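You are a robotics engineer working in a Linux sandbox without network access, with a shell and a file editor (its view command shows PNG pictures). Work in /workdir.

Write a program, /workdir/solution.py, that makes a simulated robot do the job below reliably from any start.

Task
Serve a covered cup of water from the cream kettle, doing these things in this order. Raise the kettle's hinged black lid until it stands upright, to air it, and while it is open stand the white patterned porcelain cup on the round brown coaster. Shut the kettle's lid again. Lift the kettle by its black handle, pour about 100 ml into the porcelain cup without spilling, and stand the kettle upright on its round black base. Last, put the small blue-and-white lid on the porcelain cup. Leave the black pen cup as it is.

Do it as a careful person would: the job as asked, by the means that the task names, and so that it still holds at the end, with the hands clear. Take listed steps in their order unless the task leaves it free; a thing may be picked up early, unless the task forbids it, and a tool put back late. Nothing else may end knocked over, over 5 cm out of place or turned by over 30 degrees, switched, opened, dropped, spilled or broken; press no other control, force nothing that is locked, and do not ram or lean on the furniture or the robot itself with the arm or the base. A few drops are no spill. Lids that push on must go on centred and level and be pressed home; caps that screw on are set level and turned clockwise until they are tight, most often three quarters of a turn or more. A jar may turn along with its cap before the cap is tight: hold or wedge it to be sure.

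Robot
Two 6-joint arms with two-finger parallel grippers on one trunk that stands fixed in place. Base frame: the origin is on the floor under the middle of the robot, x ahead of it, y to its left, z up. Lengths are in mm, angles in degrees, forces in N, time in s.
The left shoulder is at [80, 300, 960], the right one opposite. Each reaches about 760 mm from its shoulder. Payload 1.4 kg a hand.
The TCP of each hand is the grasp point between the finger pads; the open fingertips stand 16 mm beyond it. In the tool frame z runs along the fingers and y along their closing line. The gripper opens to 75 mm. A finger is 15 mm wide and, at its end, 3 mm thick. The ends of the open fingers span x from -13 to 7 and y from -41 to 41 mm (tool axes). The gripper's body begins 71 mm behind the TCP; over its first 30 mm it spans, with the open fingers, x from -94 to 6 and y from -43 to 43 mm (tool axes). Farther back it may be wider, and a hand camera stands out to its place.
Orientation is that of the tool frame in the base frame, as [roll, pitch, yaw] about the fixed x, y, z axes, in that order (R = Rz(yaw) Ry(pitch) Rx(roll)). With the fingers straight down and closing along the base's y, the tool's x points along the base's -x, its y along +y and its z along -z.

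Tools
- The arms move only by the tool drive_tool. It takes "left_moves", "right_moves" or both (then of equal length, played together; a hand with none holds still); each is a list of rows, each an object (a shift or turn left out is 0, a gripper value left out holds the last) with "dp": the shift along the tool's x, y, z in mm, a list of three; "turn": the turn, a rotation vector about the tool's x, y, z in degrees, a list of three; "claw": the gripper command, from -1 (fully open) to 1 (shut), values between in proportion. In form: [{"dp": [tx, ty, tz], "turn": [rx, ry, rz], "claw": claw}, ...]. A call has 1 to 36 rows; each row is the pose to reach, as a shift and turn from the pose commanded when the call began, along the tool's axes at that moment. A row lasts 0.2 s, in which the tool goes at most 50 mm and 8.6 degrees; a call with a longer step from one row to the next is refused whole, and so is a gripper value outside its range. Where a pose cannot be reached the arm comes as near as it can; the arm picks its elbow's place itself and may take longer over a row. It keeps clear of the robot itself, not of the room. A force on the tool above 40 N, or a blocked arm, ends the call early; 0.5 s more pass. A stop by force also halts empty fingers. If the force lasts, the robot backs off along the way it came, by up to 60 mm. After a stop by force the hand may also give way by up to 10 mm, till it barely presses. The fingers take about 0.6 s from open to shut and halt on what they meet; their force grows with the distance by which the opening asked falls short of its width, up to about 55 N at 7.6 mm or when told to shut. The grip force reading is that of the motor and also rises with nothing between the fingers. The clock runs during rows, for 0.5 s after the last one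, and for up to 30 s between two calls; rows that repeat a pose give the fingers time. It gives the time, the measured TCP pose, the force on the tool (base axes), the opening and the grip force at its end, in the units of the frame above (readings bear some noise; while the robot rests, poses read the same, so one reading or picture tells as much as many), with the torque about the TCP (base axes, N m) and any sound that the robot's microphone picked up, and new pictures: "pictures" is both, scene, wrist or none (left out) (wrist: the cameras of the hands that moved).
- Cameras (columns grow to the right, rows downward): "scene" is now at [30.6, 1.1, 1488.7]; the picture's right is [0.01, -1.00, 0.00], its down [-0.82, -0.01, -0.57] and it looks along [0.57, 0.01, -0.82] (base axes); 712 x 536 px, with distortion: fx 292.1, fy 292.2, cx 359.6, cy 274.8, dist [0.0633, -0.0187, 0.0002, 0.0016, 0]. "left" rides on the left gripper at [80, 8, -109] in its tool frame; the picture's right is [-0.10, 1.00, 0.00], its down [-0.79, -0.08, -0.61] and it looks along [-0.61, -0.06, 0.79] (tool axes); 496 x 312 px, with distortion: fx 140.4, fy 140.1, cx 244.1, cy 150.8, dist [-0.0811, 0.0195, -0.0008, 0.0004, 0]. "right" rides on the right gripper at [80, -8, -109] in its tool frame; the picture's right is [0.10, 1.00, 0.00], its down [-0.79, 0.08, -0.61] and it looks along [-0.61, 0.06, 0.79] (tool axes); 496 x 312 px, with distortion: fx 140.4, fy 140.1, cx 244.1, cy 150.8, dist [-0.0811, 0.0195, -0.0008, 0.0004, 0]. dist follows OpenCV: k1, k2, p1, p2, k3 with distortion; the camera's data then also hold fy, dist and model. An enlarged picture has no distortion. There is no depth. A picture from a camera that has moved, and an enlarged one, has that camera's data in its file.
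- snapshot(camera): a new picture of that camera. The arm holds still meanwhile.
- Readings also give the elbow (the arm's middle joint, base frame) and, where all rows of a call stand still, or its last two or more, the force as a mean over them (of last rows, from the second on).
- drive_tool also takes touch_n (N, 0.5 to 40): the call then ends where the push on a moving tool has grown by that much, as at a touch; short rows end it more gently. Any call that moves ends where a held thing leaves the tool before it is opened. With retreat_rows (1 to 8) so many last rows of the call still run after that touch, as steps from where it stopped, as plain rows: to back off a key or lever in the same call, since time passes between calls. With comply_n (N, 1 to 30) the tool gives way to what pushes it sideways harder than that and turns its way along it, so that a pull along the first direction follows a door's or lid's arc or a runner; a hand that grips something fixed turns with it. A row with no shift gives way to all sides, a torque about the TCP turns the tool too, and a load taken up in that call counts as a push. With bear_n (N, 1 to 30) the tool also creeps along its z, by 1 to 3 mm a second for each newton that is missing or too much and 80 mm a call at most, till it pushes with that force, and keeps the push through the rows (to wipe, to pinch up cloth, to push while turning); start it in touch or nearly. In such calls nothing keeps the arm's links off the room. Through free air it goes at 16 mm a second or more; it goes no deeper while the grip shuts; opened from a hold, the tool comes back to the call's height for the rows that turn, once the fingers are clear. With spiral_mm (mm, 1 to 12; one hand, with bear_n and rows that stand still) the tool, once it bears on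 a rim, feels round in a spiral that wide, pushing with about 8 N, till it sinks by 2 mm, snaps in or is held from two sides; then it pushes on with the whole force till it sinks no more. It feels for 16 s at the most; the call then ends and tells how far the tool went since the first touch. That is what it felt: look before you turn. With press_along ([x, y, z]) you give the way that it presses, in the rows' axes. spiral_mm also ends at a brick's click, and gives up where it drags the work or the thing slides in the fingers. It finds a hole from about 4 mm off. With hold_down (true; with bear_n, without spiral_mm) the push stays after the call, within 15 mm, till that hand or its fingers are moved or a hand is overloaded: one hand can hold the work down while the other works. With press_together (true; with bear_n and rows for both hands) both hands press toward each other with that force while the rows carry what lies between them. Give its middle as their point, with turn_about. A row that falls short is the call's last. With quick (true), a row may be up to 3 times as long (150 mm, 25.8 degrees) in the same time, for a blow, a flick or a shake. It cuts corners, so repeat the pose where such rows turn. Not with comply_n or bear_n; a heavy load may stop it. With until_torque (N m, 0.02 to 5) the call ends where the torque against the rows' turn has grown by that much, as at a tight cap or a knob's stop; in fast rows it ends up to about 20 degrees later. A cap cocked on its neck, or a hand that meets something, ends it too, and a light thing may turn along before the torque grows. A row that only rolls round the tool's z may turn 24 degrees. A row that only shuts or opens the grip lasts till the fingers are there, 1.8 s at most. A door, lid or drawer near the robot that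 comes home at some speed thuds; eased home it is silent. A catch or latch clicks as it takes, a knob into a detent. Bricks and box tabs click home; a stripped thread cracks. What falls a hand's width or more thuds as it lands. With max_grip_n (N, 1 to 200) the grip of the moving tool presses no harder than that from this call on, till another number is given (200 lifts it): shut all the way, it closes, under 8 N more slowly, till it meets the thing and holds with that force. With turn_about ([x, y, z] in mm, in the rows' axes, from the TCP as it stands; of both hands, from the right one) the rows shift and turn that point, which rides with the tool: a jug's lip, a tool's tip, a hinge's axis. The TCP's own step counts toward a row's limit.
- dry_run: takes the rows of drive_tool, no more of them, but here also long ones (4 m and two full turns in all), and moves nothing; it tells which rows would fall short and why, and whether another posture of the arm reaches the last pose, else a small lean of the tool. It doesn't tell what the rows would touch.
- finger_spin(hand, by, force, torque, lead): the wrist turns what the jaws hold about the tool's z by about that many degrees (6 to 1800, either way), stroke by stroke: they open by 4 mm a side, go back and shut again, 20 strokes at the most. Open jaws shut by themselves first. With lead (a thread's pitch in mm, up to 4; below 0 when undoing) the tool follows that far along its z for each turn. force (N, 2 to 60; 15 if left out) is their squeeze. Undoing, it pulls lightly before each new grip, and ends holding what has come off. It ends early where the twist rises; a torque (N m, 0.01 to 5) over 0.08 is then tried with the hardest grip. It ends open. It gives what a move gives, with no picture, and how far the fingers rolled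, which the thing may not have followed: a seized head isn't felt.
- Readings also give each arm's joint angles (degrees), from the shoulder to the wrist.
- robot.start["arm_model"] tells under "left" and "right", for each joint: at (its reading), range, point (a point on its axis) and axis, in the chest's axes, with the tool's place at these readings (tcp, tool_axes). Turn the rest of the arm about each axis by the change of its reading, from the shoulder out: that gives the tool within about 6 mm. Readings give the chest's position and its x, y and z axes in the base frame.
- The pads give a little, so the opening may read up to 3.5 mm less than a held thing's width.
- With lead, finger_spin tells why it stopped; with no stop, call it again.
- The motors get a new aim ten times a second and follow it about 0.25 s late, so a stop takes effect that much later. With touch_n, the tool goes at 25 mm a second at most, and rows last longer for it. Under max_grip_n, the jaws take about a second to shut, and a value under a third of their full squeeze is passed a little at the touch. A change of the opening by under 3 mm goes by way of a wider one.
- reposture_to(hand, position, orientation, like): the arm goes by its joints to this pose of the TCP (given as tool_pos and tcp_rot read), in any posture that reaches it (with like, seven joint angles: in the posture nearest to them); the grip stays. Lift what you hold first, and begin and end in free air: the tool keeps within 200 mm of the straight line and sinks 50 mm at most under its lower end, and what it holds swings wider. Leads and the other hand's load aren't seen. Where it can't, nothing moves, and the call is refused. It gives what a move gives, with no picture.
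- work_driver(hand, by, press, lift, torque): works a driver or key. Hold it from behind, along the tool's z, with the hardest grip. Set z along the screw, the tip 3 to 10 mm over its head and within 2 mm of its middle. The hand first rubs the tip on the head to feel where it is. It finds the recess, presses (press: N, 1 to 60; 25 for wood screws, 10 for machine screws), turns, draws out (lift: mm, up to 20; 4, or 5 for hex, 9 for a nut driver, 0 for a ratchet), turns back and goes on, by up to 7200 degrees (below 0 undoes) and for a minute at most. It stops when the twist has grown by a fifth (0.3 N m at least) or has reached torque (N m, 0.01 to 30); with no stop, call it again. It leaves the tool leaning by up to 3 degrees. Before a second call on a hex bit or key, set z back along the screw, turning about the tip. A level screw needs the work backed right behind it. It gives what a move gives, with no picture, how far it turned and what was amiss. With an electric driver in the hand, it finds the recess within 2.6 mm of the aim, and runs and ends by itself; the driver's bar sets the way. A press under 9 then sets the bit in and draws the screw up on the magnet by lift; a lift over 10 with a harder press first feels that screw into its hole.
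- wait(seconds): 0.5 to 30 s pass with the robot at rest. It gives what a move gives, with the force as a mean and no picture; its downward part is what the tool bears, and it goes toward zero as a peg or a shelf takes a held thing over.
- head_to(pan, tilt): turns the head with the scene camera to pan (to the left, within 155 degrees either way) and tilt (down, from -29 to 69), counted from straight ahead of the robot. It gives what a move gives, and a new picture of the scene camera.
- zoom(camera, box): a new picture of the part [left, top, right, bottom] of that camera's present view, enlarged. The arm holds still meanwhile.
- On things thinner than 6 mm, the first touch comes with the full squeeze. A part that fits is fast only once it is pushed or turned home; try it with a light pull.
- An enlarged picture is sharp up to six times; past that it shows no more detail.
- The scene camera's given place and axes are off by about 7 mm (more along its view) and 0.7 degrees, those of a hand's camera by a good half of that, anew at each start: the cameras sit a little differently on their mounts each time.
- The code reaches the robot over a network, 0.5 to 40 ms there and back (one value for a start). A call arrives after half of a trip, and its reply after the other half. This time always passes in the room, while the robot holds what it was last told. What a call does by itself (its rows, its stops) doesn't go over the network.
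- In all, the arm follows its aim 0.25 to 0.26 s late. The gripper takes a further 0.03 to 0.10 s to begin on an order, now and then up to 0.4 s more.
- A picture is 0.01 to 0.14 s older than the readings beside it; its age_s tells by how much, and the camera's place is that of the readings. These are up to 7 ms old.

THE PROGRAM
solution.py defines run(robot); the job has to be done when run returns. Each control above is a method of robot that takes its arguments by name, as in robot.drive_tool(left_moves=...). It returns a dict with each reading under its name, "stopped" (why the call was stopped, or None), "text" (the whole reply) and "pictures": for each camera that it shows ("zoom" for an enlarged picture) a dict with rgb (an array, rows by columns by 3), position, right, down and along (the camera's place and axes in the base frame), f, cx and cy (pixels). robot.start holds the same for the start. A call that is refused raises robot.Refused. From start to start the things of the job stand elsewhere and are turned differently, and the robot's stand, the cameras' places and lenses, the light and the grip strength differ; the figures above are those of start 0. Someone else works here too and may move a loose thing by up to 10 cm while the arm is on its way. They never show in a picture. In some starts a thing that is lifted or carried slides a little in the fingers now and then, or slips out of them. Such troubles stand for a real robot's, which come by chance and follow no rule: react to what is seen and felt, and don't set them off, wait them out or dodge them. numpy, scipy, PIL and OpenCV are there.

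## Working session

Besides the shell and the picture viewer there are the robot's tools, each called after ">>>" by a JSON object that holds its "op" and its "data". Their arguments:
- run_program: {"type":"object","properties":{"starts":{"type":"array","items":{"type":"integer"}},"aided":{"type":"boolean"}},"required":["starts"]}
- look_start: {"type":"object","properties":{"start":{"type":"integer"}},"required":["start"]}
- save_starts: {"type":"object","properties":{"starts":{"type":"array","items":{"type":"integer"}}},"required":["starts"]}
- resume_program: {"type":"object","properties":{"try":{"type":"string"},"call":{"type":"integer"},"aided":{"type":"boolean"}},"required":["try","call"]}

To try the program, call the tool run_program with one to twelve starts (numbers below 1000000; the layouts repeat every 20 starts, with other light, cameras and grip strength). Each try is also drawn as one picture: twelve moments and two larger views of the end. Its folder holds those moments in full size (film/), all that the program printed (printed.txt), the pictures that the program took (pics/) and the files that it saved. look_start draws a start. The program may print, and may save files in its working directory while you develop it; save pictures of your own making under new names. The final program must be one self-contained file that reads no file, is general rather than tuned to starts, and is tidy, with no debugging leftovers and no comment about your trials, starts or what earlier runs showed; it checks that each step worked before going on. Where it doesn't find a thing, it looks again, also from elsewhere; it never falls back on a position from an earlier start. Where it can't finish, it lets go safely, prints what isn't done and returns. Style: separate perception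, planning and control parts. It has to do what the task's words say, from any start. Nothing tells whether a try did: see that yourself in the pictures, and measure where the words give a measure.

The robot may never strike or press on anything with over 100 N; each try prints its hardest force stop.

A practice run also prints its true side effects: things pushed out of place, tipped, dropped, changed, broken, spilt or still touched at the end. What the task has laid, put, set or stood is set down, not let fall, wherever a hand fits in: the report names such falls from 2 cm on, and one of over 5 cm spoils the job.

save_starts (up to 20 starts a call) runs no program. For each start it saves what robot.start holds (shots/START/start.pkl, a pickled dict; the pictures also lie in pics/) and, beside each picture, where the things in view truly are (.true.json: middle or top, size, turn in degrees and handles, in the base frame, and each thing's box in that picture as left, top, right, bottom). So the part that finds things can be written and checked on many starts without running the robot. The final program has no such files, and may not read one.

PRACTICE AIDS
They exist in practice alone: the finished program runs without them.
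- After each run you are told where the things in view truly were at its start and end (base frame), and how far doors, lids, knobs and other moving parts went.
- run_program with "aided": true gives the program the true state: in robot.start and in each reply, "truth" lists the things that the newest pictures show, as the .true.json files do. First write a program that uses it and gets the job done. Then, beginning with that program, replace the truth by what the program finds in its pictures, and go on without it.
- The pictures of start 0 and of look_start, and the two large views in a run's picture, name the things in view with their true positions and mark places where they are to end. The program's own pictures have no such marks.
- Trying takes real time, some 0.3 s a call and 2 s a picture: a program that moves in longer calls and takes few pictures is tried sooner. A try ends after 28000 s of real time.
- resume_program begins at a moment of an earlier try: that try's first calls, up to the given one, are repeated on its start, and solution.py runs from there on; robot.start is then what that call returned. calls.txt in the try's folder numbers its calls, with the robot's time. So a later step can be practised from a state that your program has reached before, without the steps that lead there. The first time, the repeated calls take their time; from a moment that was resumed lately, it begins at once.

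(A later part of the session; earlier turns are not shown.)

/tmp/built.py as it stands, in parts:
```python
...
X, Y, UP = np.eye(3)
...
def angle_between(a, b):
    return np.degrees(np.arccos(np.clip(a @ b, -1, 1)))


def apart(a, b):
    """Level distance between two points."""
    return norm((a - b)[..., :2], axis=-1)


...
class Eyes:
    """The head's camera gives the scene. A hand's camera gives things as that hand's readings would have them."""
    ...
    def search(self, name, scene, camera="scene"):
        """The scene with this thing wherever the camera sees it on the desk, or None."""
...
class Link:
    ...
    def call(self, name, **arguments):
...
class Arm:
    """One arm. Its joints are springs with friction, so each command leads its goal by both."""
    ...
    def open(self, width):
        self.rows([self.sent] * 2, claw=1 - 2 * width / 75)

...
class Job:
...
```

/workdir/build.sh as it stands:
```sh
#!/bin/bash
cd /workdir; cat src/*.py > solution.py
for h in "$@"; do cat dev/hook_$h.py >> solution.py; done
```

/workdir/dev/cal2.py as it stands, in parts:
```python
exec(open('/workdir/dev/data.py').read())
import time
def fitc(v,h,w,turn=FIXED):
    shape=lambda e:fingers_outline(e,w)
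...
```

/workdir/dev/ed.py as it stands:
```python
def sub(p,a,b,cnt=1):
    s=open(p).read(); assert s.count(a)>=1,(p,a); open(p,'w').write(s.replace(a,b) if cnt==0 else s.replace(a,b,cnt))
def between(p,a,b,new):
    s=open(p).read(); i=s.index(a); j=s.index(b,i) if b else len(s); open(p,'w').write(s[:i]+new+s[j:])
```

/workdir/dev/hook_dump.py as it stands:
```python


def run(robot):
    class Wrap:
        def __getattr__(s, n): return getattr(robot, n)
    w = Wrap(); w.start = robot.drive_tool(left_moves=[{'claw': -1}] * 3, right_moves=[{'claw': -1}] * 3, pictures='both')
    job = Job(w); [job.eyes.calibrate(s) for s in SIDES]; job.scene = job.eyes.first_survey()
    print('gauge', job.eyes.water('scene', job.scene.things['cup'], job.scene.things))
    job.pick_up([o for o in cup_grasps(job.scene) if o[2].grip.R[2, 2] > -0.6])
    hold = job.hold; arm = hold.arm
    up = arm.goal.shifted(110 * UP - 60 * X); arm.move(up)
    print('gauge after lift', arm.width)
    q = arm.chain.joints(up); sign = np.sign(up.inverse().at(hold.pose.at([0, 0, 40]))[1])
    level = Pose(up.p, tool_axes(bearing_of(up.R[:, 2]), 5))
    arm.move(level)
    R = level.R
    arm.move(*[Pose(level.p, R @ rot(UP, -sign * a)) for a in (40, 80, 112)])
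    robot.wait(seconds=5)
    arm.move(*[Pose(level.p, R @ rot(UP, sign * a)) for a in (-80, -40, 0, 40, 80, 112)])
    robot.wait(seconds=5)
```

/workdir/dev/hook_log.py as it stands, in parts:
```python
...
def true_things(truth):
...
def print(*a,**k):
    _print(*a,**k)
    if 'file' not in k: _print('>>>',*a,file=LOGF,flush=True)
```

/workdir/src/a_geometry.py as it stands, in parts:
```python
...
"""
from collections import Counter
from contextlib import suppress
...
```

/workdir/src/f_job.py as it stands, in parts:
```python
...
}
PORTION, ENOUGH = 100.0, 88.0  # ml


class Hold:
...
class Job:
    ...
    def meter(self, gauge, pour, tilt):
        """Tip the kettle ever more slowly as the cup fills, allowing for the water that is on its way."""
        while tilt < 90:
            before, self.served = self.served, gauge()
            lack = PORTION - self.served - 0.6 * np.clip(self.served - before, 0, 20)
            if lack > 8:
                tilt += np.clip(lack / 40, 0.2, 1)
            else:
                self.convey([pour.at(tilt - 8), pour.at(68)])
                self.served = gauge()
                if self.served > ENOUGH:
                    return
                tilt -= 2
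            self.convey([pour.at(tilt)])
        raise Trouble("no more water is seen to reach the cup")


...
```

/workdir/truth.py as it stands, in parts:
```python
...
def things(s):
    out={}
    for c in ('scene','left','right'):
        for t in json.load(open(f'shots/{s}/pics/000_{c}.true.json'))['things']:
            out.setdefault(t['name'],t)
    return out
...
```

>>> {"op": "resume_program", "data": {"try": "043_start71", "call": 356}}

```text
start 71: the program ran to its end; ended at 368 s after 46 calls; force stops 0; side effects: china cup tipped; spilled 91 ml or g; china cup is still touched; something was spilt; picture: runs/045_start71/film.png
truly, at the start (base frame, mm): kettle lid middle [711.0, 67.0, 979.0], turned to -0.0 degrees (shut 0.0, open 82.0); porcelain cup middle [676.0, -264.0, 823.0], turned -173.0 degrees; coaster middle [539.0, -68.0, 784.0], turned 97.0 degrees; kettle middle [710.0, 39.0, 878.0], turned -90.0 degrees; kettle base top [800.0, -110.0, 797.0], turned 90.0 degrees; cup lid middle [550.0, -194.0, 796.0], turned 86.0 degrees; pen cup middle [615.0, -435.0, 836.0], turned -90.0 degrees; receipt pad middle [548.0, 513.0, 798.0], turned -98.0 degrees; envelope middle [550.0, 511.0, 794.0], turned -105.0 degrees; envelope middle [551.0, 509.0, 790.0], turned -110.0 degrees; notebook middle [615.0, -485.0, 783.0], turned -90.0 degrees; kettle switch middle [613.0, 15.0, 802.0], turned to -0.0 degrees (shut 0.0, open 14.0); paper stack middle [684.0, 515.0, 784.0], turned -93.0 degrees; tissue roll middle [705.0, 562.0, 839.0], turned -90.0 degrees; brass windmill middle [735.0, -550.0, 921.0], turned -125.0 degrees; windmill rotor middle [722.0, -541.0, 1011.0], turned to 0.0 degrees (shut 0.0, open 360.0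)
truly, at the end (base frame, mm): kettle lid middle [796.0, -113.0, 995.0], turned to -0.0 degrees (shut 0.0, open 82.0); porcelain cup middle [487.0, -45.0, 1041.0], turned -122.0 degrees; coaster middle [539.0, -68.0, 784.0], turned 97.0 degrees; kettle middle [786.0, -139.0, 894.0], turned -110.0 degrees; cup lid middle [550.0, -194.0, 796.0], turned 86.0 degrees; kettle switch middle [687.0, -129.0, 818.0], turned to 0.0 degrees (shut 0.0, open 14.0); receipt pad middle [548.0, 513.0, 798.0], turned -98.0 degrees; kettle base middle [800.0, -110.0, 791.0], turned -90.0 degrees; envelope middle [550.0, 511.0, 794.0], turned -105.0 degrees; envelope middle [551.0, 509.0, 790.0], turned -110.0 degrees
truly, parts that move: kettle lid turns from 0 (shut) to 82 (open) degrees: -0 at the start, -0 to -0 on the way, -0 at the end; kettle switch turns from 0 (shut) to 14 (open) degrees: -0 at the start, -0 to -0 on the way, 0 at the end; windmill rotor turns from 0 (shut) to 360 (open) degrees: 0 at the start, 0 to 0 on the way, 0 at the end; wide desk drawer slides from 0 (shut) to 320 (open) mm: 0 at the start, 0 to 0 on the way, 0 at the end
gauge 92.30357142857143
gauge after lift 7.2
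```

>>> {"op": "resume_program", "data": {"try": "043_start63", "call": 368}}

```text
start 63: the program crashed; ended at 340 s after 19 calls; force stops 0; side effects: none; picture: runs/046_start63/film.png
truly, at the start (base frame, mm): kettle lid middle [661.0, 317.0, 979.0], turned to -0.0 degrees (shut 0.0, open 82.0); porcelain cup middle [626.0, 38.0, 823.0], turned 7.0 degrees; coaster middle [480.0, 161.0, 784.0], turned -138.0 degrees; kettle middle [660.0, 289.0, 878.0], turned -90.0 degrees; kettle base top [790.0, 74.0, 797.0], turned 180.0 degrees; cup lid middle [516.0, -15.0, 796.0], turned 9.0 degrees; kettle switch middle [563.0, 265.0, 802.0], turned to -0.0 degrees (shut 0.0, open 14.0); notebook middle [565.0, -235.0, 783.0], turned -90.0 degrees; pen cup middle [565.0, -185.0, 836.0], turned -90.0 degrees; brass windmill middle [685.0, -300.0, 921.0], turned -125.0 degrees; windmill rotor middle [672.0, -291.0, 1011.0], turned to 0.0 degrees (shut 0.0, open 360.0); guardian lion middle [785.0, -404.0, 907.0], turned 2.0 degrees; sample album middle [825.0, -350.0, 807.0], turned -93.0 degrees
truly, at the end (base frame, mm): kettle lid middle [784.0, 72.0, 995.0], turned to -0.0 degrees (shut 0.0, open 82.0); porcelain cup middle [483.0, 160.0, 830.0], turned 14.0 degrees; coaster middle [480.0, 161.0, 784.0], turned -138.0 degrees; kettle middle [762.0, 54.0, 894.0], turned -139.0 degrees; cup lid middle [516.0, -15.0, 796.0], turned 9.0 degrees; pen cup middle [565.0, -185.0, 836.0], turned -90.0 degrees; notebook middle [565.0, -235.0, 783.0], turned -90.0 degrees; windmill rotor middle [672.0, -291.0, 1011.0], turned to 0.0 degrees (shut 0.0, open 360.0)
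truly, parts that move: kettle lid turns from 0 (shut) to 82 (open) degrees: -0 at the start, -0 to 82 on the way, -0 at the end; kettle switch turns from 0 (shut) to 14 (open) degrees: -0 at the start, -0 to -0 on the way, 0 at the end; windmill rotor turns from 0 (shut) to 360 (open) degrees: 0 at the start, 0 to 0 on the way, 0 at the end; right top desk drawer slides from 0 (shut) to 360 (open) mm: 0 at the start, 0 to 0 on the way, 0 at the end; remote cooler key slides from 0 (shut) to 3 (open) mm: -0 at the start, -0 to -0 on the way, -0 at the end
gauge 88.83928571428572
Traceback (most recent call last):
  File "solution.py", line 1805, in run
    job.pick_up([o for o in cup_grasps(job.scene) if o[2].grip.R[2, 2] > -0.6])
                            ~~~~~~~~~~^^^^^^^^^^^
  File "solution.py", line 1107, in cup_grasps
    return transfer_grasps(scene, "cup", grips, lambda grip: 35 * grip.R[2] - 35 * UP)
  File "solution.py", line 1079, in transfer_grasps
    thing, goal, options = Pose(scene.things[name].p), scene.seat(name), []
                                                       ~~~~~~~~~~^^^^^^
  File "solution.py", line 316, in seat
    return self.things[support].p + height * UP
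           ~~~~~~~~~~~^^^^^^^^^
KeyError: 'coaster'
```

```bash
cd /workdir; sed -i "s/^    job.pick_up(\[o for/    job.scene = job.scene.having('coaster', job.scene.things['cup'].shifted(-8 * UP))\n    job.pick_up([o for/" dev/hook_dump.py; ./build.sh dump
```

```text
(no output)
```

>>> {"op": "resume_program", "data": {"try": "043_start63", "call": 368}}

```text
start 63: the program ran to its end; ended at 393 s after 47 calls; force stops 0; side effects: china cup tipped; spilled 90 ml or g; china cup is still touched; something was spilt; picture: runs/047_start63/film.png
truly, at the start (base frame, mm): kettle lid middle [661.0, 317.0, 979.0], turned to -0.0 degrees (shut 0.0, open 82.0); porcelain cup middle [626.0, 38.0, 823.0], turned 7.0 degrees; coaster middle [480.0, 161.0, 784.0], turned -138.0 degrees; kettle middle [660.0, 289.0, 878.0], turned -90.0 degrees; kettle base top [790.0, 74.0, 797.0], turned 180.0 degrees; cup lid middle [516.0, -15.0, 796.0], turned 9.0 degrees; kettle switch middle [563.0, 265.0, 802.0], turned to -0.0 degrees (shut 0.0, open 14.0); notebook middle [565.0, -235.0, 783.0], turned -90.0 degrees; pen cup middle [565.0, -185.0, 836.0], turned -90.0 degrees; brass windmill middle [685.0, -300.0, 921.0], turned -125.0 degrees; windmill rotor middle [672.0, -291.0, 1011.0], turned to 0.0 degrees (shut 0.0, open 360.0); guardian lion middle [785.0, -404.0, 907.0], turned 2.0 degrees; sample album middle [825.0, -350.0, 807.0], turned -93.0 degrees
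truly, at the end (base frame, mm): kettle lid middle [784.0, 72.0, 995.0], turned to -0.0 degrees (shut 0.0, open 82.0); porcelain cup middle [465.0, 170.0, 1033.0], turned 12.0 degrees; coaster middle [480.0, 161.0, 784.0], turned -138.0 degrees; kettle middle [762.0, 54.0, 894.0], turned -139.0 degrees; cup lid middle [516.0, -15.0, 796.0], turned 9.0 degrees; kettle switch middle [681.0, 111.0, 818.0], turned to 0.0 degrees (shut 0.0, open 14.0); kettle base middle [790.0, 74.0, 791.0], turned 0.0 degrees; pen cup middle [565.0, -185.0, 836.0], turned -90.0 degrees; notebook middle [565.0, -235.0, 783.0], turned -90.0 degrees; windmill rotor middle [672.0, -291.0, 1011.0], turned to 0.0 degrees (shut 0.0, open 360.0)
truly, parts that move: kettle lid turns from 0 (shut) to 82 (open) degrees: -0 at the start, -0 to -0 on the way, -0 at the end; kettle switch turns from 0 (shut) to 14 (open) degrees: -0 at the start, -0 to -0 on the way, 0 at the end; windmill rotor turns from 0 (shut) to 360 (open) degrees: 0 at the start, 0 to 0 on the way, 0 at the end; wide desk drawer slides from 0 (shut) to 320 (open) mm: 0 at the start, 0 to 0 on the way, 0 at the end
gauge 90.57142857142857
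gauge after lift 7.8
```

```bash
cd /workdir; grep -n -B1 -A1 " water " runs/043_start76/log.txt | tail -28 | cut -c1-150; grep -n " water " runs/043_start63/log.txt | cut -c1-100 | tail -9; awk '$1>=290 && $1<=300' runs/043_start76/calls.txt
```

```text
214:d073 227.0 water scene 0.88/0.96 tilt 73.9 0.0 0.1s 
215-    #248 227.9 repo r [ 570.2 -191.8 1036.7] F [ -1.1  -1.5 -15.3] w 24.4 56.1   q [15.61, 12.26, 126.74, -50.87, -13.32, 7.05] lead [0.3, -4.65, 
216:d074 227.9 water scene 0.89/0.96 tilt 75.1 0.0 0.1s 
217-    #250 228.8 repo r [ 570.9 -188.9 1038.9] F [ -0.7  -1.6 -14.6] w 24.4 56.0   q [16.16, 12.24, 126.06, -50.11, -13.95, 6.24] lead [0.25, -4.45,
218:d075 228.8 water scene 0.89/0.96 tilt 76.0 0.0 0.1s 
219-    #252 229.6 repo r [ 570.7 -185.7 1040.3] F [ -3.1  -1.6 -12.8] w 24.4 55.7   q [16.75, 12.3, 125.82, -50.15, -14.43, 5.06] lead [0.15, -4.31, 
220:d076 229.6 water scene 0.89/0.96 tilt 77.0 0.0 0.1s 
221-    #254 230.5 repo r [ 570.6 -184.5 1040.2] F [ -2.4  -1.4 -13.6] w 24.4 55.7   q [16.9, 12.31, 125.7, -49.92, -14.38, 4.49] lead [0.44, -3.99, -
222:d077 230.5 water scene 0.88/0.96 tilt 77.7 0.0 0.1s 
223-    #256 231.4 repo r [ 570.2 -181.3 1041.5] F [ -4.   -2.  -12.6] w 24.4 56.4   q [17.54, 12.26, 125.33, -49.46, -14.99, 3.31] lead [0.35, -3.5, 
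224:d078 231.4 water scene 0.89/0.96 tilt 78.7 0.0 0.1s 
225-    #258 232.2 repo r [ 570.2 -177.9 1043.1] F [ -6.1  -2.8 -10.4] w 24.4 55.6   q [18.3, 12.39, 124.88, -49.3, -16.04, 2.23] lead [0.08, -3.07, -
226:d079 232.2 water scene 0.90/0.95 tilt 79.6 0.0 0.1s 
227-    #260 233.1 repo r [ 571.6 -176.1 1039.4] F [ -6.4  -2.1 -10.1] w 24.4 55.3   q [18.46, 13.0, 124.5, -48.99, -15.88, 1.39] lead [0.33, -2.99, -
228:d080 233.1 water scene 0.91/0.92 tilt 80.8 0.0 0.1s 
229-    #262 234.0 repo r [ 572.2 -172.8 1038. ] F [-4.6 -1.1 -8.5] w 24.4 55.9   q [18.96, 13.4, 124.07, -48.71, -16.17, 0.2] lead [0.33, -3.01, -4.2
230:d081 234.0 water scene 0.91/0.92 tilt 82.1 0.0 0.1s 
231-    #264 234.8 repo r [ 571.8 -169.3 1040.4] F [ -6.4  -2.3 -10.4] w 24.4 55.6   q [19.66, 13.32, 123.57, -48.17, -16.95, -0.81] lead [0.13, -2.94
232:d082 234.8 water scene 0.90/0.92 tilt 82.9 40.75 0.1s 
233-    #266 235.7 repo r [ 571.8 -168.3 1040.7] F [ -9.7  -5.2 -10.7] w 24.4 55.7   q [19.87, 13.41, 123.48, -48.24, -17.05, -1.78] lead [0.35, -2.9,
234:d083 235.7 water scene 0.91/0.92 tilt 83.8 61.125 0.1s 
235-    #268 236.5 repo r [ 572.4 -165.2 1043.2] F [ -4.8  -2.2 -10.9] w 24.4 55.9   q [20.25, 13.51, 123.0, -48.17, -17.12, -2.67] lead [0.31, -2.91,
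236:d084 236.5 water scene 0.90/0.94 tilt 84.6 82.77678571428572 0.1s 
237-    #270 237.4 repo r [ 572.  -173.7 1054.4] F [  8.1   3.8 -12.9] w 24.4 56.1   q [18.73, 12.56, 124.4, -51.5, -16.1, 1.75] lead [-0.33, -4.67, -
--
241-d085 240.7 follow kettle 0.65/0.47 err [ 4.6 13.9 -5.6] [ 0.8 -0.4  0.3] moved [-6.3  4.1 -2.9] [ 0.7 -0.9  2.6] tilt 66.8  0.1s 
242:d086 240.7 water scene 0.92/0.99 tilt 67.6 91.4375 0.1s 
243-    #277 241.8 repo r [ 572.3 -224.4 1045.3] F [  7.3   2.  -13.2] w 24.4 55.5   q [9.52, 11.33, 128.91, -54.54, -8.08, 17.62] lead [-0.17, -4.53,
217:d079 237.0 water right 0.80/0.89 tilt 78.1 0.0 0.1s 
219:d080 237.8 water right 0.79/0.89 tilt 79.4 0.0 0.1s 
221:d081 238.7 water right 0.83/0.89 tilt 80.1 0.0 0.1s 
223:d082 239.5 water right 0.81/0.89 tilt 80.9 0.0 0.1s 
225:d083 240.3 water right 0.79/0.89 tilt 81.9 0.0 0.1s 
227:d084 241.2 water right 0.81/0.89 tilt 82.7 38.275 0.1s 
229:d085 242.0 water right 0.81/0.88 tilt 84.0 55.0625 0.1s 
231:d086 242.8 water right 0.82/0.88 tilt 84.3 80.17857142857143 0.1s 
237:d088 247.0 water right 0.79/0.98 tilt 67.2 90.57142857142857 0.1s 
290 250.9 s reposture_to
291 251.7 s reposture_to
292 252.5 s reposture_to
293 253.2 s reposture_to
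294 254.0 s reposture_to
295 255.0 s wait
296 255.0 s zoom
297 255.9 s reposture_to
298 256.7 s reposture_to
299 257.4 s reposture_to
300 257.4 s zoom
```

```bash
cd /workdir; cat > /tmp/e.py <<'EOF'
exec(open('/workdir/dev/ed.py').read())
F='src/f_job.py'
sub(F,'''            lack = PORTION - self.served - 0.6 * np.clip(self.served - before, 0, 20)
            if lack > 8:
                tilt += np.clip(lack / 40, 0.2, 1)
            else:
''','''            flow = np.clip(self.served - before, 6, 24)  # in the time of one step
            lack = PORTION - self.served - flow / 2
            if lack > flow:
                tilt += np.clip(lack / 40, 0.2, 1)
            else:
                time.sleep(STEP_TIME * max(lack, 0) / flow)
''')
sub(F,'''PORTION, ENOUGH = 100.0, 88.0  # ml
''','''PORTION, ENOUGH = 100.0, 88.0  # ml
STEP_TIME = 0.85  # s from one look at the water to the next
''')
sub('src/a_geometry.py','from collections import Counter','import time\nfrom collections import Counter')
EOF
python /tmp/e.py; grep -H ">>> W" runs/03[459]*/log.txt runs/04*/log.txt | cut -c6-160; python - <<'EOF'
import glob,re
# grip changes of the held kettle
for f in sorted(glob.glob('/workdir/runs/03[49]*/log.txt')+glob.glob('/workdir/runs/04[023]*/log.txt')):
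    w=[float(m.group(1)) for l in open(f) if 'W 11.5' in l for m in [re.search(r' w ([\d.]+)',l)]]
    if w and max(w)-min(w)>1.5: print(f[14:25],min(w),max(w))
EOF
```

```text
034_start14/log.txt:>>> While trying to put the lid on the cup: the cup lid is not in the fingers, which are 0 mm apart.
034_start16/log.txt:>>> While trying to stand the cup on the coaster: the right hand's camera does not find the cup.
034_start17/log.txt:>>> While trying to pour the water: the kettle has slipped in the fingers.
039_start27/log.txt:>>> While trying to stand the cup on the coaster: the cup is not in the fingers, which are 0 mm apart.
039_start27/log.txt:>>> While trying to pour the water: reposture_to was refused: it found no way there; nothing moved.
039_start27/log.txt:>>> While trying to put the lid on the cup: stopped in row 8 (left hand): the held thing left the tool; the commanded pose is now the m
039_start28/log.txt:>>> While trying to pour the water: reposture_to was refused: it found no way there; nothing moved.
040_start21/log.txt:>>> While trying to put the lid on the cup: the cup lid has been moved.
040_start34/log.txt:>>> While trying to put the lid on the cup: the cup lid is not in the fingers, which are 1 mm apart.
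040_start34/log.txt:>>> While trying to put the lid on the cup: the cup lid is not in the fingers, which are 0 mm apart.
040_start34/log.txt:>>> While trying to put the lid on the cup: the cup lid is not in the fingers, which are 1 mm apart.
040_start34/log.txt:>>> While trying to put the lid on the cup: the cup lid is not in the fingers, which are 0 mm apart.
040_start34/log.txt:>>> While trying to put the lid on the cup: the cup lid is not in the fingers, which are 0 mm apart.
040_start34/log.txt:>>> While trying to put the lid on the cup: the cup lid is not in the fingers, which are 0 mm apart.
040_start38/log.txt:>>> While trying to put the lid on the cup: the cup lid is not in the fingers, which are 0 mm apart.
040_start52/log.txt:>>> While trying to pour the water: there is no way to reach the base with this arm.
042_start24/log.txt:>>> While trying to put the lid on the cup: the cup lid has been moved.
043_start60/log.txt:>>> While trying to stand the cup on the coaster: stopped in row 9 (right hand): the held thing left the tool; the commanded pose is no
043_start60/log.txt:>>> While trying to put the lid on the cup: the cup lid has been moved.
043_start63/log.txt:>>> While trying to put the lid on the cup: stopped in row 4 (left hand): the held thing left the tool; the commanded pose is now the m
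043_start69/log.txt:>>> While trying to put the lid on the cup: the cup lid has been moved.
034_start17 23.4 32.5
039_start28 23.3 25.4
042_start24 23.0 31.8
```

```bash
cd /workdir; grep -n -B6 -A14 -m1 -E "w (2[7-9]|3[0-9])\.[0-9] .*W 11.5" runs/042_start24/log.txt | sed -E 's/q \[.*W/W/' | cut -c1-190; grep -n -B4 -A34 -m1 -E "w (2[7-9]|3[0-9])\.[0-9] .*W 11.5" runs/034_start17/log.txt | sed -E 's/q \[.*W/W/' | cut -c1-170 | grep -v "^[0-9]*-    #.* w 2[34]"
```

```text
131-    #150 161.1 repo r [648.1  91.5 988.1] F [ -0.4  -0.9 -12. ] w 24.1 54.9   W 11.5 goalerr [-1.1  0.5  8.9]
132-    #151 161.8 repo r [641.7  87.7 989.1] F [  2.2   1.6 -12.6] w 24.1 55.0   W 11.5 goalerr [-0.5  1.9  3.4]
133-    #152 162.6 repo r [637.3  84.3 990.1] F [  8.7   6.9 -16.7] w 24.1 55.2   W 11.5 goalerr [-1.4  1.1  1.1]
134-    #153 163.3 repo r [633.7  81.8 990. ] F [ -1.3  -0.6 -12. ] w 24.1 55.1   W 11.5 goalerr [-1.4  1.2 -2.2]
135-    #154 164.0 repo r [630.5  79.5 992.9] F [ 11.7   8.8 -16. ] w 24.1 54.5   W 11.5 goalerr [-1.1  1.5 -2.5]
136-    #155 164.8 repo r [628.   76.6 996.1] F [ 12.    8.7 -16.8] w 24.1 55.3   W 11.5 goalerr [-0.1  1.2 -2.5]
137:    #156 165.5 repo r [ 622.    76.2 1009.3] F [  6.9   5.5 -15.1] w 31.8 6.4   W 11.5 goalerr [-2.6  3.4  7.4]
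138-    #157 166.3 repo r [ 619.3   72.7 1011.2] F [ 5.6  1.3 -8.1] w 25.8 54.9   W 11.5 goalerr [-1.8  2.5  6.1]
139-d056 167.3 follow kettle 0.79/0.61 err [ 4.5 -9.1 -3.1] [-0.3  0.  -0.9] moved [ -6.8  -9.2 -17.4] [1.  5.  3.1] tilt 3.2  0.1s 
140-    #160 168.2 repo r [ 617.1   68.6 1011.1] F [ 6.2  5.1 -9.1] w 25.8 55.3   W 11.5 goalerr [-1.4  1.2  2.2]
141-    #161 168.9 repo r [ 614.3   66.5 1014.1] F [ 12.3  10.2 -11.5] w 25.8 55.3   W 11.5 goalerr [-1.7  2.   1.4]
142-    #162 169.6 repo r [ 610.3   60.4 1018.7] F [ 12.5  10.8 -10.2] w 25.8 55.1   W 11.5 goalerr [-0.5  1.5 -1.6]
143-    #163 170.4 repo r [ 604.9   54.2 1024.3] F [  9.8   6.5 -14.6] w 25.8 54.6   W 11.5 goalerr [-0.8  0.9 -3.5]
144-    #164 171.1 repo r [ 601.2   47.8 1030.8] F [  7.3   4.9 -13.7] w 25.8 54.9   W 11.5 goalerr [ 0.8  0.1 -4.5]
145-d057 172.1 follow kettle 0.79/0.62 err [ 4.4 -9.3 -3.1] [-0.6 -0.1 -0.9] moved [ 1.4 -1.4  0.7] [-0.1  0.1 -0.3] tilt 0.8  0.1s 
146-d058 173.3 follow kettle 0.79/0.62 err [ 4.3 -8.9 -3.2] [-0.4 -0.1 -0.9] moved [0. 0. 0.] [-0.   0.  -0.1] tilt 0.8  0.1s 
147-    #169 174.6 repo r [ 601.1   47.5 1040.2] F [ -3.1  -2.8 -16. ] w 25.8 55.1   W 11.5 goalerr [ 0.6 -0.3 -5.3]
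148-    #170 175.3 repo r [ 600.8   47.2 1051. ] F [ -0.3  -0.6 -16.6] w 25.8 54.8   W 11.5 goalerr [ 0.2 -0.6 -4.8]
149-    #171 176.1 repo r [ 600.4   47.3 1063.9] F [ -1.4  -1.3 -16.7] w 25.8 55.0   W 11.5 goalerr [-0.3 -0.5 -2.1]
150-    #172 176.8 repo r [ 600.6   46.7 1074.2] F [  1.1   1.7 -15.6] w 25.8 55.4   W 11.5 goalerr [-0.2 -1.1 -2.1]
151-    #173 177.5 repo r [ 600.3   46.9 1096.7] F [  2.8   1.  -16.4] w 25.8 55.3   W 11.5 goalerr [-0.7 -1.  -0.1]
151:    #158 171.7 repo l [667.7 151.9 992.7] F [-2.2  0.1 -5.9] w 32.5 0.0   W 11.5 goalerr [ 1.2  6.  10.3]
152-d056 173.8 follow kettle 0.70/0.37 err [-1.3 -4.2 -4.3] [-0.5  0.5 -0.3] moved [ -3.6 -19.1 -17.3] [-0.1  9.3  3.7] tilt 8.5  1.7s 
153->>> While trying to pour the water: the kettle has slipped in the fingers.
154-d057 173.8 follow kettle 0.71/0.37 err [-2.  -4.5 -4. ] [-0.5  0.6 -0.2] moved [-0.7 -0.3  0.4] [ 0.1 -0.   0.1] tilt 8.4  0.1s 
155-    #163 176.5 repo l [669.  133.8 983.9] F [-3.7  2.4 -8.3] w 27.7 56.9   W 11.5 goalerr [-0.8 -0.7 -0.1]
156-    #164 177.3 repo l [672.9 121.9 981.5] F [-8.1  5.2 -9.5] w 27.7 57.1   W 11.5 goalerr [-0.3 -1.5 -3.1]
157-    #165 178.2 repo l [673.7 120.7 991.7] F [  6.1  -3.6 -17.9] w 27.7 57.4   W 11.5 goalerr [ 0.7 -1.9 -8.5]
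158-    #166 178.9 repo l [ 673.1  120.4 1010.6] F [  3.5  -1.4 -15.9] w 27.7 56.3   W 11.5 goalerr [ 0.2 -1.5 -5.2]
159-    #167 179.7 repo l [ 671.1  123.3 1018.1] F [  7.4  -4.6 -14.1] w 27.7 57.1   W 11.5 goalerr [-0.4 -2.   2. ]
160-    #168 180.5 repo l [ 669.1  133.9 1014.5] F [  7.8  -3.6 -14. ] w 27.7 57.3   W 11.5 goalerr [ 0.3  1.8 -2.1]
161-d058 180.5 follow kettle 0.70/0.40 err [-3.  -3.8 -4.7] [-0.5  0.9  0.1] moved [-1.  -1.6 -0.7] [ 0.4  0.  -0.1] tilt 0.2  0.1s 
162-    #170 181.5 repo l [ 666.8  136.4 1016.8] F [  5.8  -4.2 -11.5] w 27.7 57.0   W 11.5 goalerr [-0.5 -0.7 -0.7]
163-    #171 182.3 repo l [ 666.6  136.4 1002.5] F [-5.1  1.1 -8.5] w 27.7 57.1   W 11.5 goalerr [-0.7 -0.7  7.6]
164-d059 182.3 follow kettle 0.70/0.42 err [-2.2 -4.  -3. ] [-0.6  0.7 -0.2] moved [ 0.9 -0.4  2.4] [-0.3  0.1 -0.2] tilt 1.6  0.2s 
165-    #173 183.2 repo l [666.5 137.5 991.4] F [-2.2  1.5 -8.8] w 27.7 56.5   W 11.5 goalerr [-0.8  0.5  2. ]
166-    #174 184.0 repo l [666.6 137.7 983.9] F [-0.5  0.3 -8.7] w 27.7 56.8   W 11.5 goalerr [-0.8  0.7  0.1]
167-    #175 184.7 repo l [666.5 137.3 978.6] F [-0.4  0.  -8.6] w 27.7 57.2   W 11.5 goalerr [-0.9  0.3  0.3]
168-d060 184.7 follow kettle 0.74/0.38 err [-2.2 -3.2 -4.1] [-0.2  0.6  0.4] moved [ 0.3  0.8 -0.2] [-0.1 -0.2  0.3] tilt 0.1  0.1s 
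169-    #177 185.7 repo l [666.8 137.5 974. ] F [-1.5  0.3 -8.8] w 27.7 57.0   W 11.5 goalerr [-0.3  0.6  1.2]
170-    #178 186.4 repo l [666.9 137.7 966. ] F [-2.6  0.7 -8.2] w 27.7 57.0   W 11.5 goalerr [-0.2  0.8 -2.8]
171-    #179 187.2 repo l [666.8 137.9 966.5] F [-1.6  1.  -7.5] w 27.7 56.8   W 11.5 goalerr [-0.3  1.   1.7]
172-    #180 187.9 repo l [666.9 137.6 966.5] F [-4.6  2.5 -6.6] w 27.7 56.7   W 11.5 goalerr [-0.2  0.7  5.7]
173-    #181 188.7 repo l [667.  137.1 964.8] F [-6.   2.  -1.9] w 27.6 56.3   W 8.625 goalerr [-0.1  0.2  6.5]
174-    #182 189.5 repo l [667.6 136.8 963.1] F [-9.   2.8  1.8] w 27.6 56.9   W 5.75 goalerr [ 0.5 -0.1  7.3]
175-    #183 190.2 repo l [667.7 136.4 961.5] F [-3.8  1.8  1.2] w 27.6 57.2   W 2.875 goalerr [ 0.6 -0.5  8.2]
176-    #184 191.0 repo l [667.5 136.2 960.1] F [-3.8  2.2  6. ] w 27.4 57.2   W 0.0 goalerr [ 0.4 -0.7  9.3]
177-    #185 191.8 repo l [667.5 135.7 961.2] F [ 1.  -0.2  0.2] w 27.4 57.1   W 0.0 goalerr [ 0.  -0.5  1.1]
178-    #186 192.9 driv l [667.6 136.  961.1] F [ 0.  -0.7 -0.5] w 45.5 0.0  
179-    #187 195.1 driv l [581.8 140.3 954.1] F [ 3.  -1.1 -2.8] w 45.5 0.1  
180-    #188 202.9 driv l [ 240.6  389.  1032.2] F [ 1.2 -1.  -1.2] w 45.5 0.1  
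181-d061 202.9 confirm kettle scene 0.81/1.00 at [663.2 216.6 775.4] lid 0 err [ 0.2 -3.4 -4.5] [-0.3  0.1 -0.2] 0.3s 
182-d062 202.9 confirm cup scene 0.91/1.00 at [552.2  20.9 788.6] err [-2.8 -3.1  1.1] 0.1s 
183-d063 202.9 confirm cup lid scene 0.98/1.00 at [ 486.6 -136.1  778.7] err [-2.4 -3.1 -1.3] 0.1s 
184-d064 202.9 confirm coaster scene 0.99/0.79 at [547.7  16.2 780.2] err [-2.3 -3.8  0.2] 0.1s 
185-d065 202.9 confirm base scene 0.75/0.74 at [748.   35.9 776.4] err [-2.  -4.1 -3.6] 0.1s 
```

```bash
cd /workdir; cat > dev/hook_slip.py <<'EOF'


# dev: loosens the grip once at a chosen phase of carrying the kettle; the phase goes by the layout
_jump = Arm.jump; SLIP = {'done': False, 'job': None}; _ji = Job.__init__
def ji(s, r): _ji(s, r); SLIP['job'] = s; c = true_things(r.start['truth'])['cup'].p; SLIP['phase'] = PHASES[(round(c[0]), round(c[1]))]
Job.__init__ = ji
PHASES = {(697, -282): 'tilt30', (664, -100): 'base', (716, -235): 'tilt78', (643, -145): 'tilt0'}
def jump(s, command):
    _jump(s, command); job = SLIP['job']
    if s.weight > 11 and not SLIP['done'] and job.hold:
        k = job.hold.pose; tilt = angle_between(k.R[:, 2], UP); ph = SLIP['phase']
        hit = (ph == 'tilt30' and tilt > 30 or ph == 'tilt78' and tilt > 77 or ph == 'tilt0' and apart(k.p, job.origin.p) > 90
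               or ph == 'base' and job.served > 80 and apart(k.p, job.scene.things['base'].p) < 110 and tilt < 8)
        if hit:
            SLIP['done'] = True; say('>>> SLIP INJECTED', ph); claw = 1 - 2 * (s.width + 10) / 75
            s.link.call('drive_tool', **{s.side + '_moves': [{'claw': claw}] * 2 + [{'claw': 1.0}] * 2}, until_torque=5)
Arm.jump = jump
_search = Eyes.search
def search(s, name, scene, camera='scene'):
    if camera == 'scene' and name == {'tilt30': 'cup lid', 'base': 'coaster', 'tilt78': 'cup', 'tilt0': 'base'}[SLIP['phase']] and not SLIP.get('seen'): return None
    r = _search(s, name, scene, camera)
    if camera != 'scene': say('>>> search aside', camera, name, r and r.things[name].p, TRUTH[name].p); SLIP['seen'] = bool(r)
    return r
Eyes.search = search
EOF
./build.sh log slip
```

```text
(no output)
```

>>> {"op": "run_program", "data": {"starts": [62,66,70,77], "aided": true}}

```text
start 62: the program ran to its end; ended at 409 s after 380 calls; force stops 0; side effects: kettle was dropped, not set down; something was spilt; picture: runs/048_start62/film.png
truly, at the start (base frame, mm): kettle lid middle [711.0, 67.0, 979.0], turned to -0.0 degrees (shut 0.0, open 82.0); porcelain cup middle [697.0, -282.0, 823.0], turned 109.0 degrees; coaster middle [531.0, -144.0, 784.0], turned 5.0 degrees; kettle middle [710.0, 39.0, 878.0], turned -90.0 degrees; kettle base top [800.0, -110.0, 797.0], turned 90.0 degrees; cup lid middle [526.0, -287.0, 796.0], turned 94.0 degrees; pen cup middle [615.0, -435.0, 836.0], turned -90.0 degrees; receipt pad middle [548.0, 513.0, 798.0], turned -98.0 degrees; envelope middle [550.0, 511.0, 794.0], turned -105.0 degrees; envelope middle [551.0, 509.0, 790.0], turned -110.0 degrees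; notebook middle [615.0, -485.0, 783.0], turned -90.0 degrees; kettle switch middle [613.0, 15.0, 802.0], turned to -0.0 degrees (shut 0.0, open 14.0); paper stack middle [684.0, 515.0, 784.0], turned -93.0 degrees; tissue roll middle [705.0, 562.0, 839.0], turned -90.0 degrees; brass windmill middle [735.0, -550.0, 921.0], turned -125.0 degrees; windmill rotor middle [722.0, -541.0, 1011.0], turned to 0.0 degrees (shut 0.0, open 360.0)
truly, at the end (base frame, mm): kettle lid middle [542.0, -307.0, 985.0], turned to -0.0 degrees (shut 0.0, open 82.0); porcelain cup middle [543.0, -130.0, 830.0], turned 132.0 degrees; coaster middle [531.0, -143.0, 784.0], turned 5.0 degrees; kettle middle [574.0, -325.0, 887.0], turned -19.0 degrees; kettle base top [800.0, -110.0, 797.0], turned 90.0 degrees; cup lid middle [624.0, -371.0, 796.0], turned 96.0 degrees; kettle switch middle [571.0, -430.0, 820.0], turned to 0.0 degrees (shut 0.0, open 14.0); receipt pad middle [548.0, 513.0, 798.0], turned -98.0 degrees; envelope middle [550.0, 511.0, 794.0], turned -105.0 degrees; envelope middle [551.0, 509.0, 790.0], turned -110.0 degrees
truly, parts that move: kettle lid turns from 0 (shut) to 82 (open) degrees: -0 at the start, -0.1 to 82 on the way, -0 at the end; kettle switch turns from 0 (shut) to 14 (open) degrees: -0 at the start, -0 to -0 on the way, 0 at the end; windmill rotor turns from 0 (shut) to 360 (open) degrees: 0 at the start, 0 to 0 on the way, 0 at the end; right top desk drawer slides from 0 (shut) to 360 (open) mm: 0 at the start, 0 to 0 on the way, 0 at the end; top plastic drawer slides from 0 (shut) to 220 (open) mm: 0 at the start, 0 to 0 on the way, 0 at the end
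While trying to pour the water: the kettle is not in the fingers, which are 0 mm apart.
While trying to pour the water: the kettle is not to be seen.
While trying to pour the water: the kettle is not to be seen.
While trying to pour the water: the kettle is not to be seen.
While trying to pour the water: the kettle is not to be seen.
While trying to pour the water: the kettle is not to be seen.
Stopped, because 6 tries to pour the water failed. Not done: pour the water; stand the kettle on its base; put the lid on the cup.

start 66: the program ran to its end; ended at 3449 s after 4236 calls; force stops 0; side effects: none; picture: runs/048_start66/film.png
truly, at the start (base frame, mm): kettle lid middle [711.0, 267.0, 979.0], turned to -0.0 degrees (shut 0.0, open 82.0); porcelain cup middle [664.0, -100.0, 823.0], turned 47.0 degrees; coaster middle [551.0, 41.0, 784.0], turned -10.0 degrees; kettle middle [710.0, 239.0, 878.0], turned -90.0 degrees; kettle base top [800.0, 90.0, 797.0], turned 90.0 degrees; cup lid middle [527.0, -96.0, 796.0], turned 109.0 degrees; pen cup middle [615.0, -235.0, 836.0], turned -90.0 degrees; notebook middle [615.0, -285.0, 783.0], turned -90.0 degrees; kettle switch middle [613.0, 215.0, 802.0], turned to -0.0 degrees (shut 0.0, open 14.0); brass windmill middle [735.0, -350.0, 921.0], turned -125.0 degrees; windmill rotor middle [722.0, -341.0, 1011.0], turned to 0.0 degrees (shut 0.0, open 360.0); right shallow desk drawer middle [735.0, -245.0, 661.0], slid to 0.0 (shut 0.0, open 360.0)
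truly, at the end (base frame, mm): kettle lid middle [785.0, 85.0, 995.0], turned to -0.0 degrees (shut 0.0, open 82.0); porcelain cup middle [555.0, 44.0, 830.0], turned 52.0 degrees; coaster middle [551.0, 41.0, 784.0], turned -10.0 degrees; kettle middle [763.0, 68.0, 894.0], turned -141.0 degrees; cup lid middle [554.0, 45.0, 889.0], turned 120.0 degrees
truly, parts that move: kettle lid turns from 0 (shut) to 82 (open) degrees: -0 at the start, -0 to 82 on the way, -0 at the end; kettle switch turns from 0 (shut) to 14 (open) degrees: -0 at the start, -0 to -0 on the way, 0 at the end; windmill rotor turns from 0 (shut) to 360 (open) degrees: 0 at the start, 0 to 0 on the way, 0 at the end; right shallow desk drawer slides from 0 (shut) to 360 (open) mm: 0 at the start, 0 to 0 on the way, 0 at the end; right top desk drawer slides from 0 (shut) to 360 (open) mm: 0 at the start, 0 to 0 on the way, 0 at the end; remote cooler key slides from 0 (shut) to 3 (open) mm: -0 at the start, -0 to -0 on the way, -0 at the end
Done: the covered cup holds about 102 ml.

start 70: the program ran to its end; ended at 576 s after 675 calls; force stops 0; side effects: spilled 29 ml or g; something was spilt; picture: runs/048_start70/film.png
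truly, at the start (base frame, mm): kettle lid middle [661.0, 117.0, 979.0], turned to -0.0 degrees (shut 0.0, open 82.0); porcelain cup middle [716.0, -235.0, 823.0], turned 155.0 degrees; coaster middle [549.0, -111.0, 784.0], turned 80.0 degrees; kettle middle [660.0, 89.0, 878.0], turned -90.0 degrees; kettle base top [750.0, -60.0, 797.0], turned 90.0 degrees; cup lid middle [536.0, -250.0, 796.0], turned -2.0 degrees; pen cup middle [565.0, -385.0, 836.0], turned -90.0 degrees; notebook middle [565.0, -435.0, 783.0], turned -90.0 degrees; receipt pad middle [498.0, 563.0, 798.0], turned -98.0 degrees; envelope middle [500.0, 561.0, 794.0], turned -105.0 degrees; envelope middle [501.0, 559.0, 790.0], turned -110.0 degrees; kettle switch middle [563.0, 65.0, 802.0], turned to -0.0 degrees (shut 0.0, open 14.0); brass windmill middle [685.0, -500.0, 921.0], turned -125.0 degrees; windmill rotor middle [672.0, -491.0, 1011.0], turned to 0.0 degrees (shut 0.0, open 360.0); paper stack middle [634.0, 565.0, 784.0], turned -93.0 degrees; tissue roll middle [655.0, 612.0, 839.0], turned -90.0 degrees
truly, at the end (base frame, mm): kettle lid middle [755.0, -66.0, 995.0], turned to -0.0 degrees (shut 0.0, open 82.0); porcelain cup middle [550.0, -112.0, 830.0], turned -179.0 degrees; coaster middle [549.0, -111.0, 784.0], turned 80.0 degrees; kettle middle [759.0, -94.0, 894.0], turned -80.0 degrees; kettle base top [750.0, -60.0, 797.0], turned 90.0 degrees; cup lid middle [550.0, -112.0, 889.0], turned 13.0 degrees; pen cup middle [565.0, -385.0, 836.0], turned -90.0 degrees; receipt pad middle [498.0, 563.0, 798.0], turned -98.0 degrees; envelope middle [500.0, 561.0, 794.0], turned -105.0 degrees; envelope middle [501.0, 559.0, 790.0], turned -110.0 degrees; notebook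 middle [565.0, -435.0, 783.0], turned -90.0 degrees; windmill rotor middle [675.0, -489.0, 1011.0], turned to -26.0 degrees (shut 0.0, open 360.0)
truly, parts that move: kettle lid turns from 0 (shut) to 82 (open) degrees: -0 at the start, -0 to 82 on the way, -0 at the end; kettle switch turns from 0 (shut) to 14 (open) degrees: -0 at the start, -0 to -0 on the way, 0 at the end; windmill rotor turns from 0 (shut) to 360 (open) degrees: 0 at the start, -37.8 to 0 on the way, -26 at the end; remote cooler key slides from 0 (shut) to 3 (open) mm: -0 at the start, -0 to -0 on the way, -0 at the end; remote warmer key slides from 0 (shut) to 3 (open) mm: -0 at the start, -0 to -0 on the way, -0 at the end; right top desk drawer slides from 0 (shut) to 360 (open) mm: 0 at the start, 0 to 0 on the way, 0 at the end
While trying to pour the water: the cup is not seen where the water is to go.
Done: the covered cup holds about 96 ml.

start 77: the program ran to its end; ended at 311 s after 299 calls; force stops 0; side effects: none; picture: runs/048_start77/film.png
truly, at the start (base frame, mm): kettle lid middle [661.0, 217.0, 979.0], turned to -0.0 degrees (shut 0.0, open 82.0); porcelain cup middle [643.0, -145.0, 823.0], turned -26.0 degrees; coaster middle [550.0, 20.0, 784.0], turned -90.0 degrees; kettle middle [660.0, 189.0, 878.0], turned -90.0 degrees; kettle base top [750.0, 40.0, 797.0], turned 90.0 degrees; cup lid middle [489.0, -133.0, 796.0], turned -20.0 degrees; pen cup middle [565.0, -285.0, 836.0], turned -90.0 degrees; notebook middle [565.0, -335.0, 783.0], turned -90.0 degrees; kettle switch middle [563.0, 165.0, 802.0], turned to -0.0 degrees (shut 0.0, open 14.0); brass windmill middle [685.0, -400.0, 921.0], turned -125.0 degrees; windmill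 rotor middle [672.0, -391.0, 1011.0], turned to 0.0 degrees (shut 0.0, open 360.0); envelope middle [501.0, 659.0, 790.0], turned -110.0 degrees; envelope middle [500.0, 661.0, 794.0], turned -105.0 degrees; receipt pad middle [498.0, 663.0, 798.0], turned -98.0 degrees; right top desk drawer middle [675.0, -295.0, 534.0], slid to 0.0 (shut 0.0, open 360.0); kettle base middle [750.0, 40.0, 791.0], turned -90.0 degrees
truly, at the end (base frame, mm): kettle lid middle [661.0, 212.0, 979.0], turned to -0.0 degrees (shut 0.0, open 82.0); porcelain cup middle [529.0, -57.0, 828.0], turned 22.0 degrees; coaster middle [549.0, 17.0, 784.0], turned -90.0 degrees; kettle middle [662.0, 184.0, 878.0], turned -86.0 degrees; kettle base top [750.0, 40.0, 797.0], turned 90.0 degrees; cup lid middle [489.0, -133.0, 796.0], turned -20.0 degrees; pen cup middle [565.0, -285.0, 836.0], turned -90.0 degrees; notebook middle [565.0, -335.0, 783.0], turned -90.0 degrees; windmill rotor middle [672.0, -391.0, 1011.0], turned to 0.0 degrees (shut 0.0, open 360.0); receipt pad middle [498.0, 663.0, 798.0], turned -98.0 degrees; envelope middle [500.0, 661.0, 794.0], turned -105.0 degrees; envelope middle [501.0, 659.0, 790.0], turned -110.0 degrees
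truly, parts that move: kettle lid turns from 0 (shut) to 82 (open) degrees: -0 at the start, -0 to 82 on the way, -0 at the end; kettle switch turns from 0 (shut) to 14 (open) degrees: -0 at the start, -0 to -0 on the way, 0 at the end; windmill rotor turns from 0 (shut) to 360 (open) degrees: 0 at the start, 0 to 0 on the way, 0 at the end; right top desk drawer slides from 0 (shut) to 360 (open) mm: 0 at the start, 0 to 0 on the way, 0 at the end
While trying to pour the water: the kettle has slipped in the fingers.
While trying to stand the cup on the coaster: the cup is not to be seen.
While trying to stand the cup on the coaster: the cup is not to be seen.
While trying to stand the cup on the coaster: the cup is not to be seen.
While trying to stand the cup on the coaster: the cup is not to be seen.
While trying to stand the cup on the coaster: the cup is not to be seen.
Stopped, because 6 tries to stand the cup on the coaster failed. Not done: stand the cup on the coaster; pour the water; stand the kettle on its base; put the lid on the cup.
```

```bash
cd /workdir; for s in 62 66 70 77; do grep -n ">>>" runs/048_start$s/log.txt | grep -v "not to be seen" | head -8 | cut -c1-150; done; grep -A40 "SLIP INJ" runs/048_start66/log.txt | sed -E 's/lead.*W/W/; s/F \[[^]]*\]//' | cut -c1-170 | awk 'NR<14 || NR>30'
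```

```text
222:>>> SLIP INJECTED tilt30
264:>>> While trying to pour the water: the kettle is not in the fingers, which are 0 mm apart.
277:>>> search aside left kettle None [ 551.2 -322.9  787.2]
280:>>> search aside right kettle None [ 551.2 -322.9  787.2]
289:>>> search aside left kettle None [ 551.2 -322.9  787.2]
292:>>> search aside right kettle None [ 551.2 -322.9  787.2]
301:>>> search aside left kettle None [ 551.2 -322.9  787.2]
305:>>> search aside right kettle None [ 551.2 -322.9  787.2]
43:>>> search aside left coaster [511.2  69.  776.9] [551.  41. 780.]
313:>>> SLIP INJECTED base
3555:>>> Done: the covered cup holds about 102 ml.
39:>>> search aside left cup [ 715.3 -224.   774.6] [ 716.  -235.   780.5]
208:>>> SLIP INJECTED tilt78
230:>>> While trying to pour the water: the cup is not seen where the water is to go.
592:>>> Done: the covered cup holds about 96 ml.
136:>>> SLIP INJECTED tilt0
139:>>> While trying to pour the water: the kettle has slipped in the fingers.
198:>>> search aside left cup None [529.  -57.  785.5]
203:>>> search aside right cup None [529.  -57.  785.5]
214:>>> search aside left cup None [529.  -57.  785.5]
218:>>> search aside right cup None [529.  -57.  785.5]
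229:>>> search aside left cup None [529.  -57.  785.5]
233:>>> search aside right cup None [529.  -57.  785.5]
>>> SLIP INJECTED base
    #354 323.4 driv l [671.6 110.3 974.6]  w 24.3 57.8 stopped in row 4 (left hand): the arm was blocked; the commanded pose is now the measured one ['stopped in row 4 (l
    #355 324.2 repo l [ 684.8  105.5 1011.4]  w 24.3 58.2   q [-10.08, 46.31, 89.78, -46.5, -43.34, 92.82] W 11.5 goalerr [ 1.4  2.2 17.1]
d098 325.2 follow kettle 0.59/0.64 err [-7.7  2.9 -3.3] [-0.4  0.5  0.2] moved [-4.3  7.6 -4.3] [-4.5  1.6 14.9] tilt 6.1  1.7s 
    #358 327.8 repo l [690.6  95.8 994.4]  w 24.3 58.0   q [-10.62, 49.21, 86.64, -44.03, -44.21, 93.66] W 11.5 goalerr [ 0.3  0.1 -0.1]
    #359 328.6 repo l [ 698.6   88.2 1002.2]  w 24.3 58.2   q [-10.96, 50.79, 82.28, -41.94, -44.99, 93.9] W 11.5 goalerr [ 1.3 -0.   7.5]
    #360 329.3 repo l [704.1  81.  996. ]  w 24.3 57.9   q [-11.3, 52.42, 78.72, -37.85, -45.76, 94.66] W 11.5 goalerr [-0.1  0.3  1.2]
    #361 330.1 repo l [711.6  73.3 998.3]  w 24.3 58.6   q [-11.68, 54.37, 74.12, -34.87, -46.36, 94.92] W 11.5 goalerr [0.6 0.1 3.3]
    #362 330.9 repo l [718.1  65.6 996.5]  w 24.3 58.3   q [-12.08, 56.37, 69.57, -30.97, -46.89, 95.74] W 11.5 goalerr [ 0.2 -0.1  1.4]
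    #363 331.7 repo l [724.5  58.  996.3]  w 24.3 58.3   q [-12.38, 58.66, 64.4, -27.1, -47.83, 96.33] W 11.5 goalerr [-0.3 -0.3  1. ]
    #364 332.5 repo l [728.4  53.  996.3]  w 24.3 58.2   q [-12.62, 60.16, 60.97, -24.51, -48.26, 96.65] W 11.5 goalerr [-1.  -0.3  0.9]
    #365 333.2 repo l [733.8  48.  996.1]  w 24.3 57.6   q [-12.82, 62.36, 56.54, -22.06, -48.76, 96.65] W 11.5 goalerr [-0.2 -0.3  0.6]
    #366 334.0 repo l [739.5  43.9 995.9]  w 24.3 58.3   q [-12.92, 64.79, 51.43, -18.84, -49.33, 97.01] W 11.5 goalerr [1.  0.6 0.3]
    #388 350.4 repo l [757.   27.3 983.2]  w 24.3 58.3   q [-13.46, 78.27, 28.56, -10.25, -51.47, 99.26] W 11.5 goalerr [ 0.3 -0.4  0.5]
    #389 351.1 repo l [755.8  28.5 975.7]  w 24.3 57.8   q [-13.39, 77.54, 30.41, -9.76, -51.46, 99.44] W 11.5 goalerr [-1.   0.7 -6.4]
d104 352.1 follow kettle 0.55/0.60 err [-7.5  2.8 -4.6] [-0.6  1.1  0.5] moved [ 4.  -2.8  2. ] [-0.2 -0.2 -0.1] tilt 0.3  0.1s 
    #392 353.0 repo l [758.8  29.7 976.3]  w 24.3 58.3   q [-13.25, 79.46, 26.5, -7.94, -51.41, 99.3] W 11.5 goalerr [ 1.6  1.  -4.4]
    #393 353.7 repo l [757.4  30.2 979.7]  w 24.3 58.3   q [-13.26, 77.78, 29.7, -10.12, -51.32, 99.37] W 11.5 goalerr [-0.   1.1 -0.3]
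    #394 354.5 repo l [757.2  30.2 980.3]  w 24.3 58.4   q [-13.26, 77.62, 29.47, -9.25, -51.3, 99.34] W 11.5 goalerr [-0.3  0.9  0.6]
    #395 355.2 repo l [756.3  30.8 977.3]  w 24.3 57.1   q [-13.23, 77.05, 30.75, -9.31, -51.32, 99.26] W 11.5 goalerr [-1.3  1.4 -2.2]
d105 356.2 follow kettle 0.55/0.60 err [-7.5  3.  -4.8] [-0.5  1.2  0.7] moved [ 0.6 -1.5 -0.9] [-0. -0. -0.] tilt 0.3  1.5s 
    #398 358.5 repo l [758.6  31.2 974.9]  w 24.3 57.9   q [-13.15, 79.04, 26.85, -6.9, -51.39, 99.26] W 11.5 goalerr [ 0.8  1.1 -5. ]
    #399 359.2 repo l [756.7  31.  993. ]  w 24.3 57.8   q [-13.21, 76.35, 30.11, -9.76, -51.29, 99.45] W 11.5 goalerr [-1.2  0.5 12.9]
    #400 360.0 repo l [756.9  31.7 985.1]  w 24.3 58.1   q [-13.16, 76.87, 29.34, -7.73, -51.29, 99.25] W 11.5 goalerr [-1.   1.1  4.9]
```

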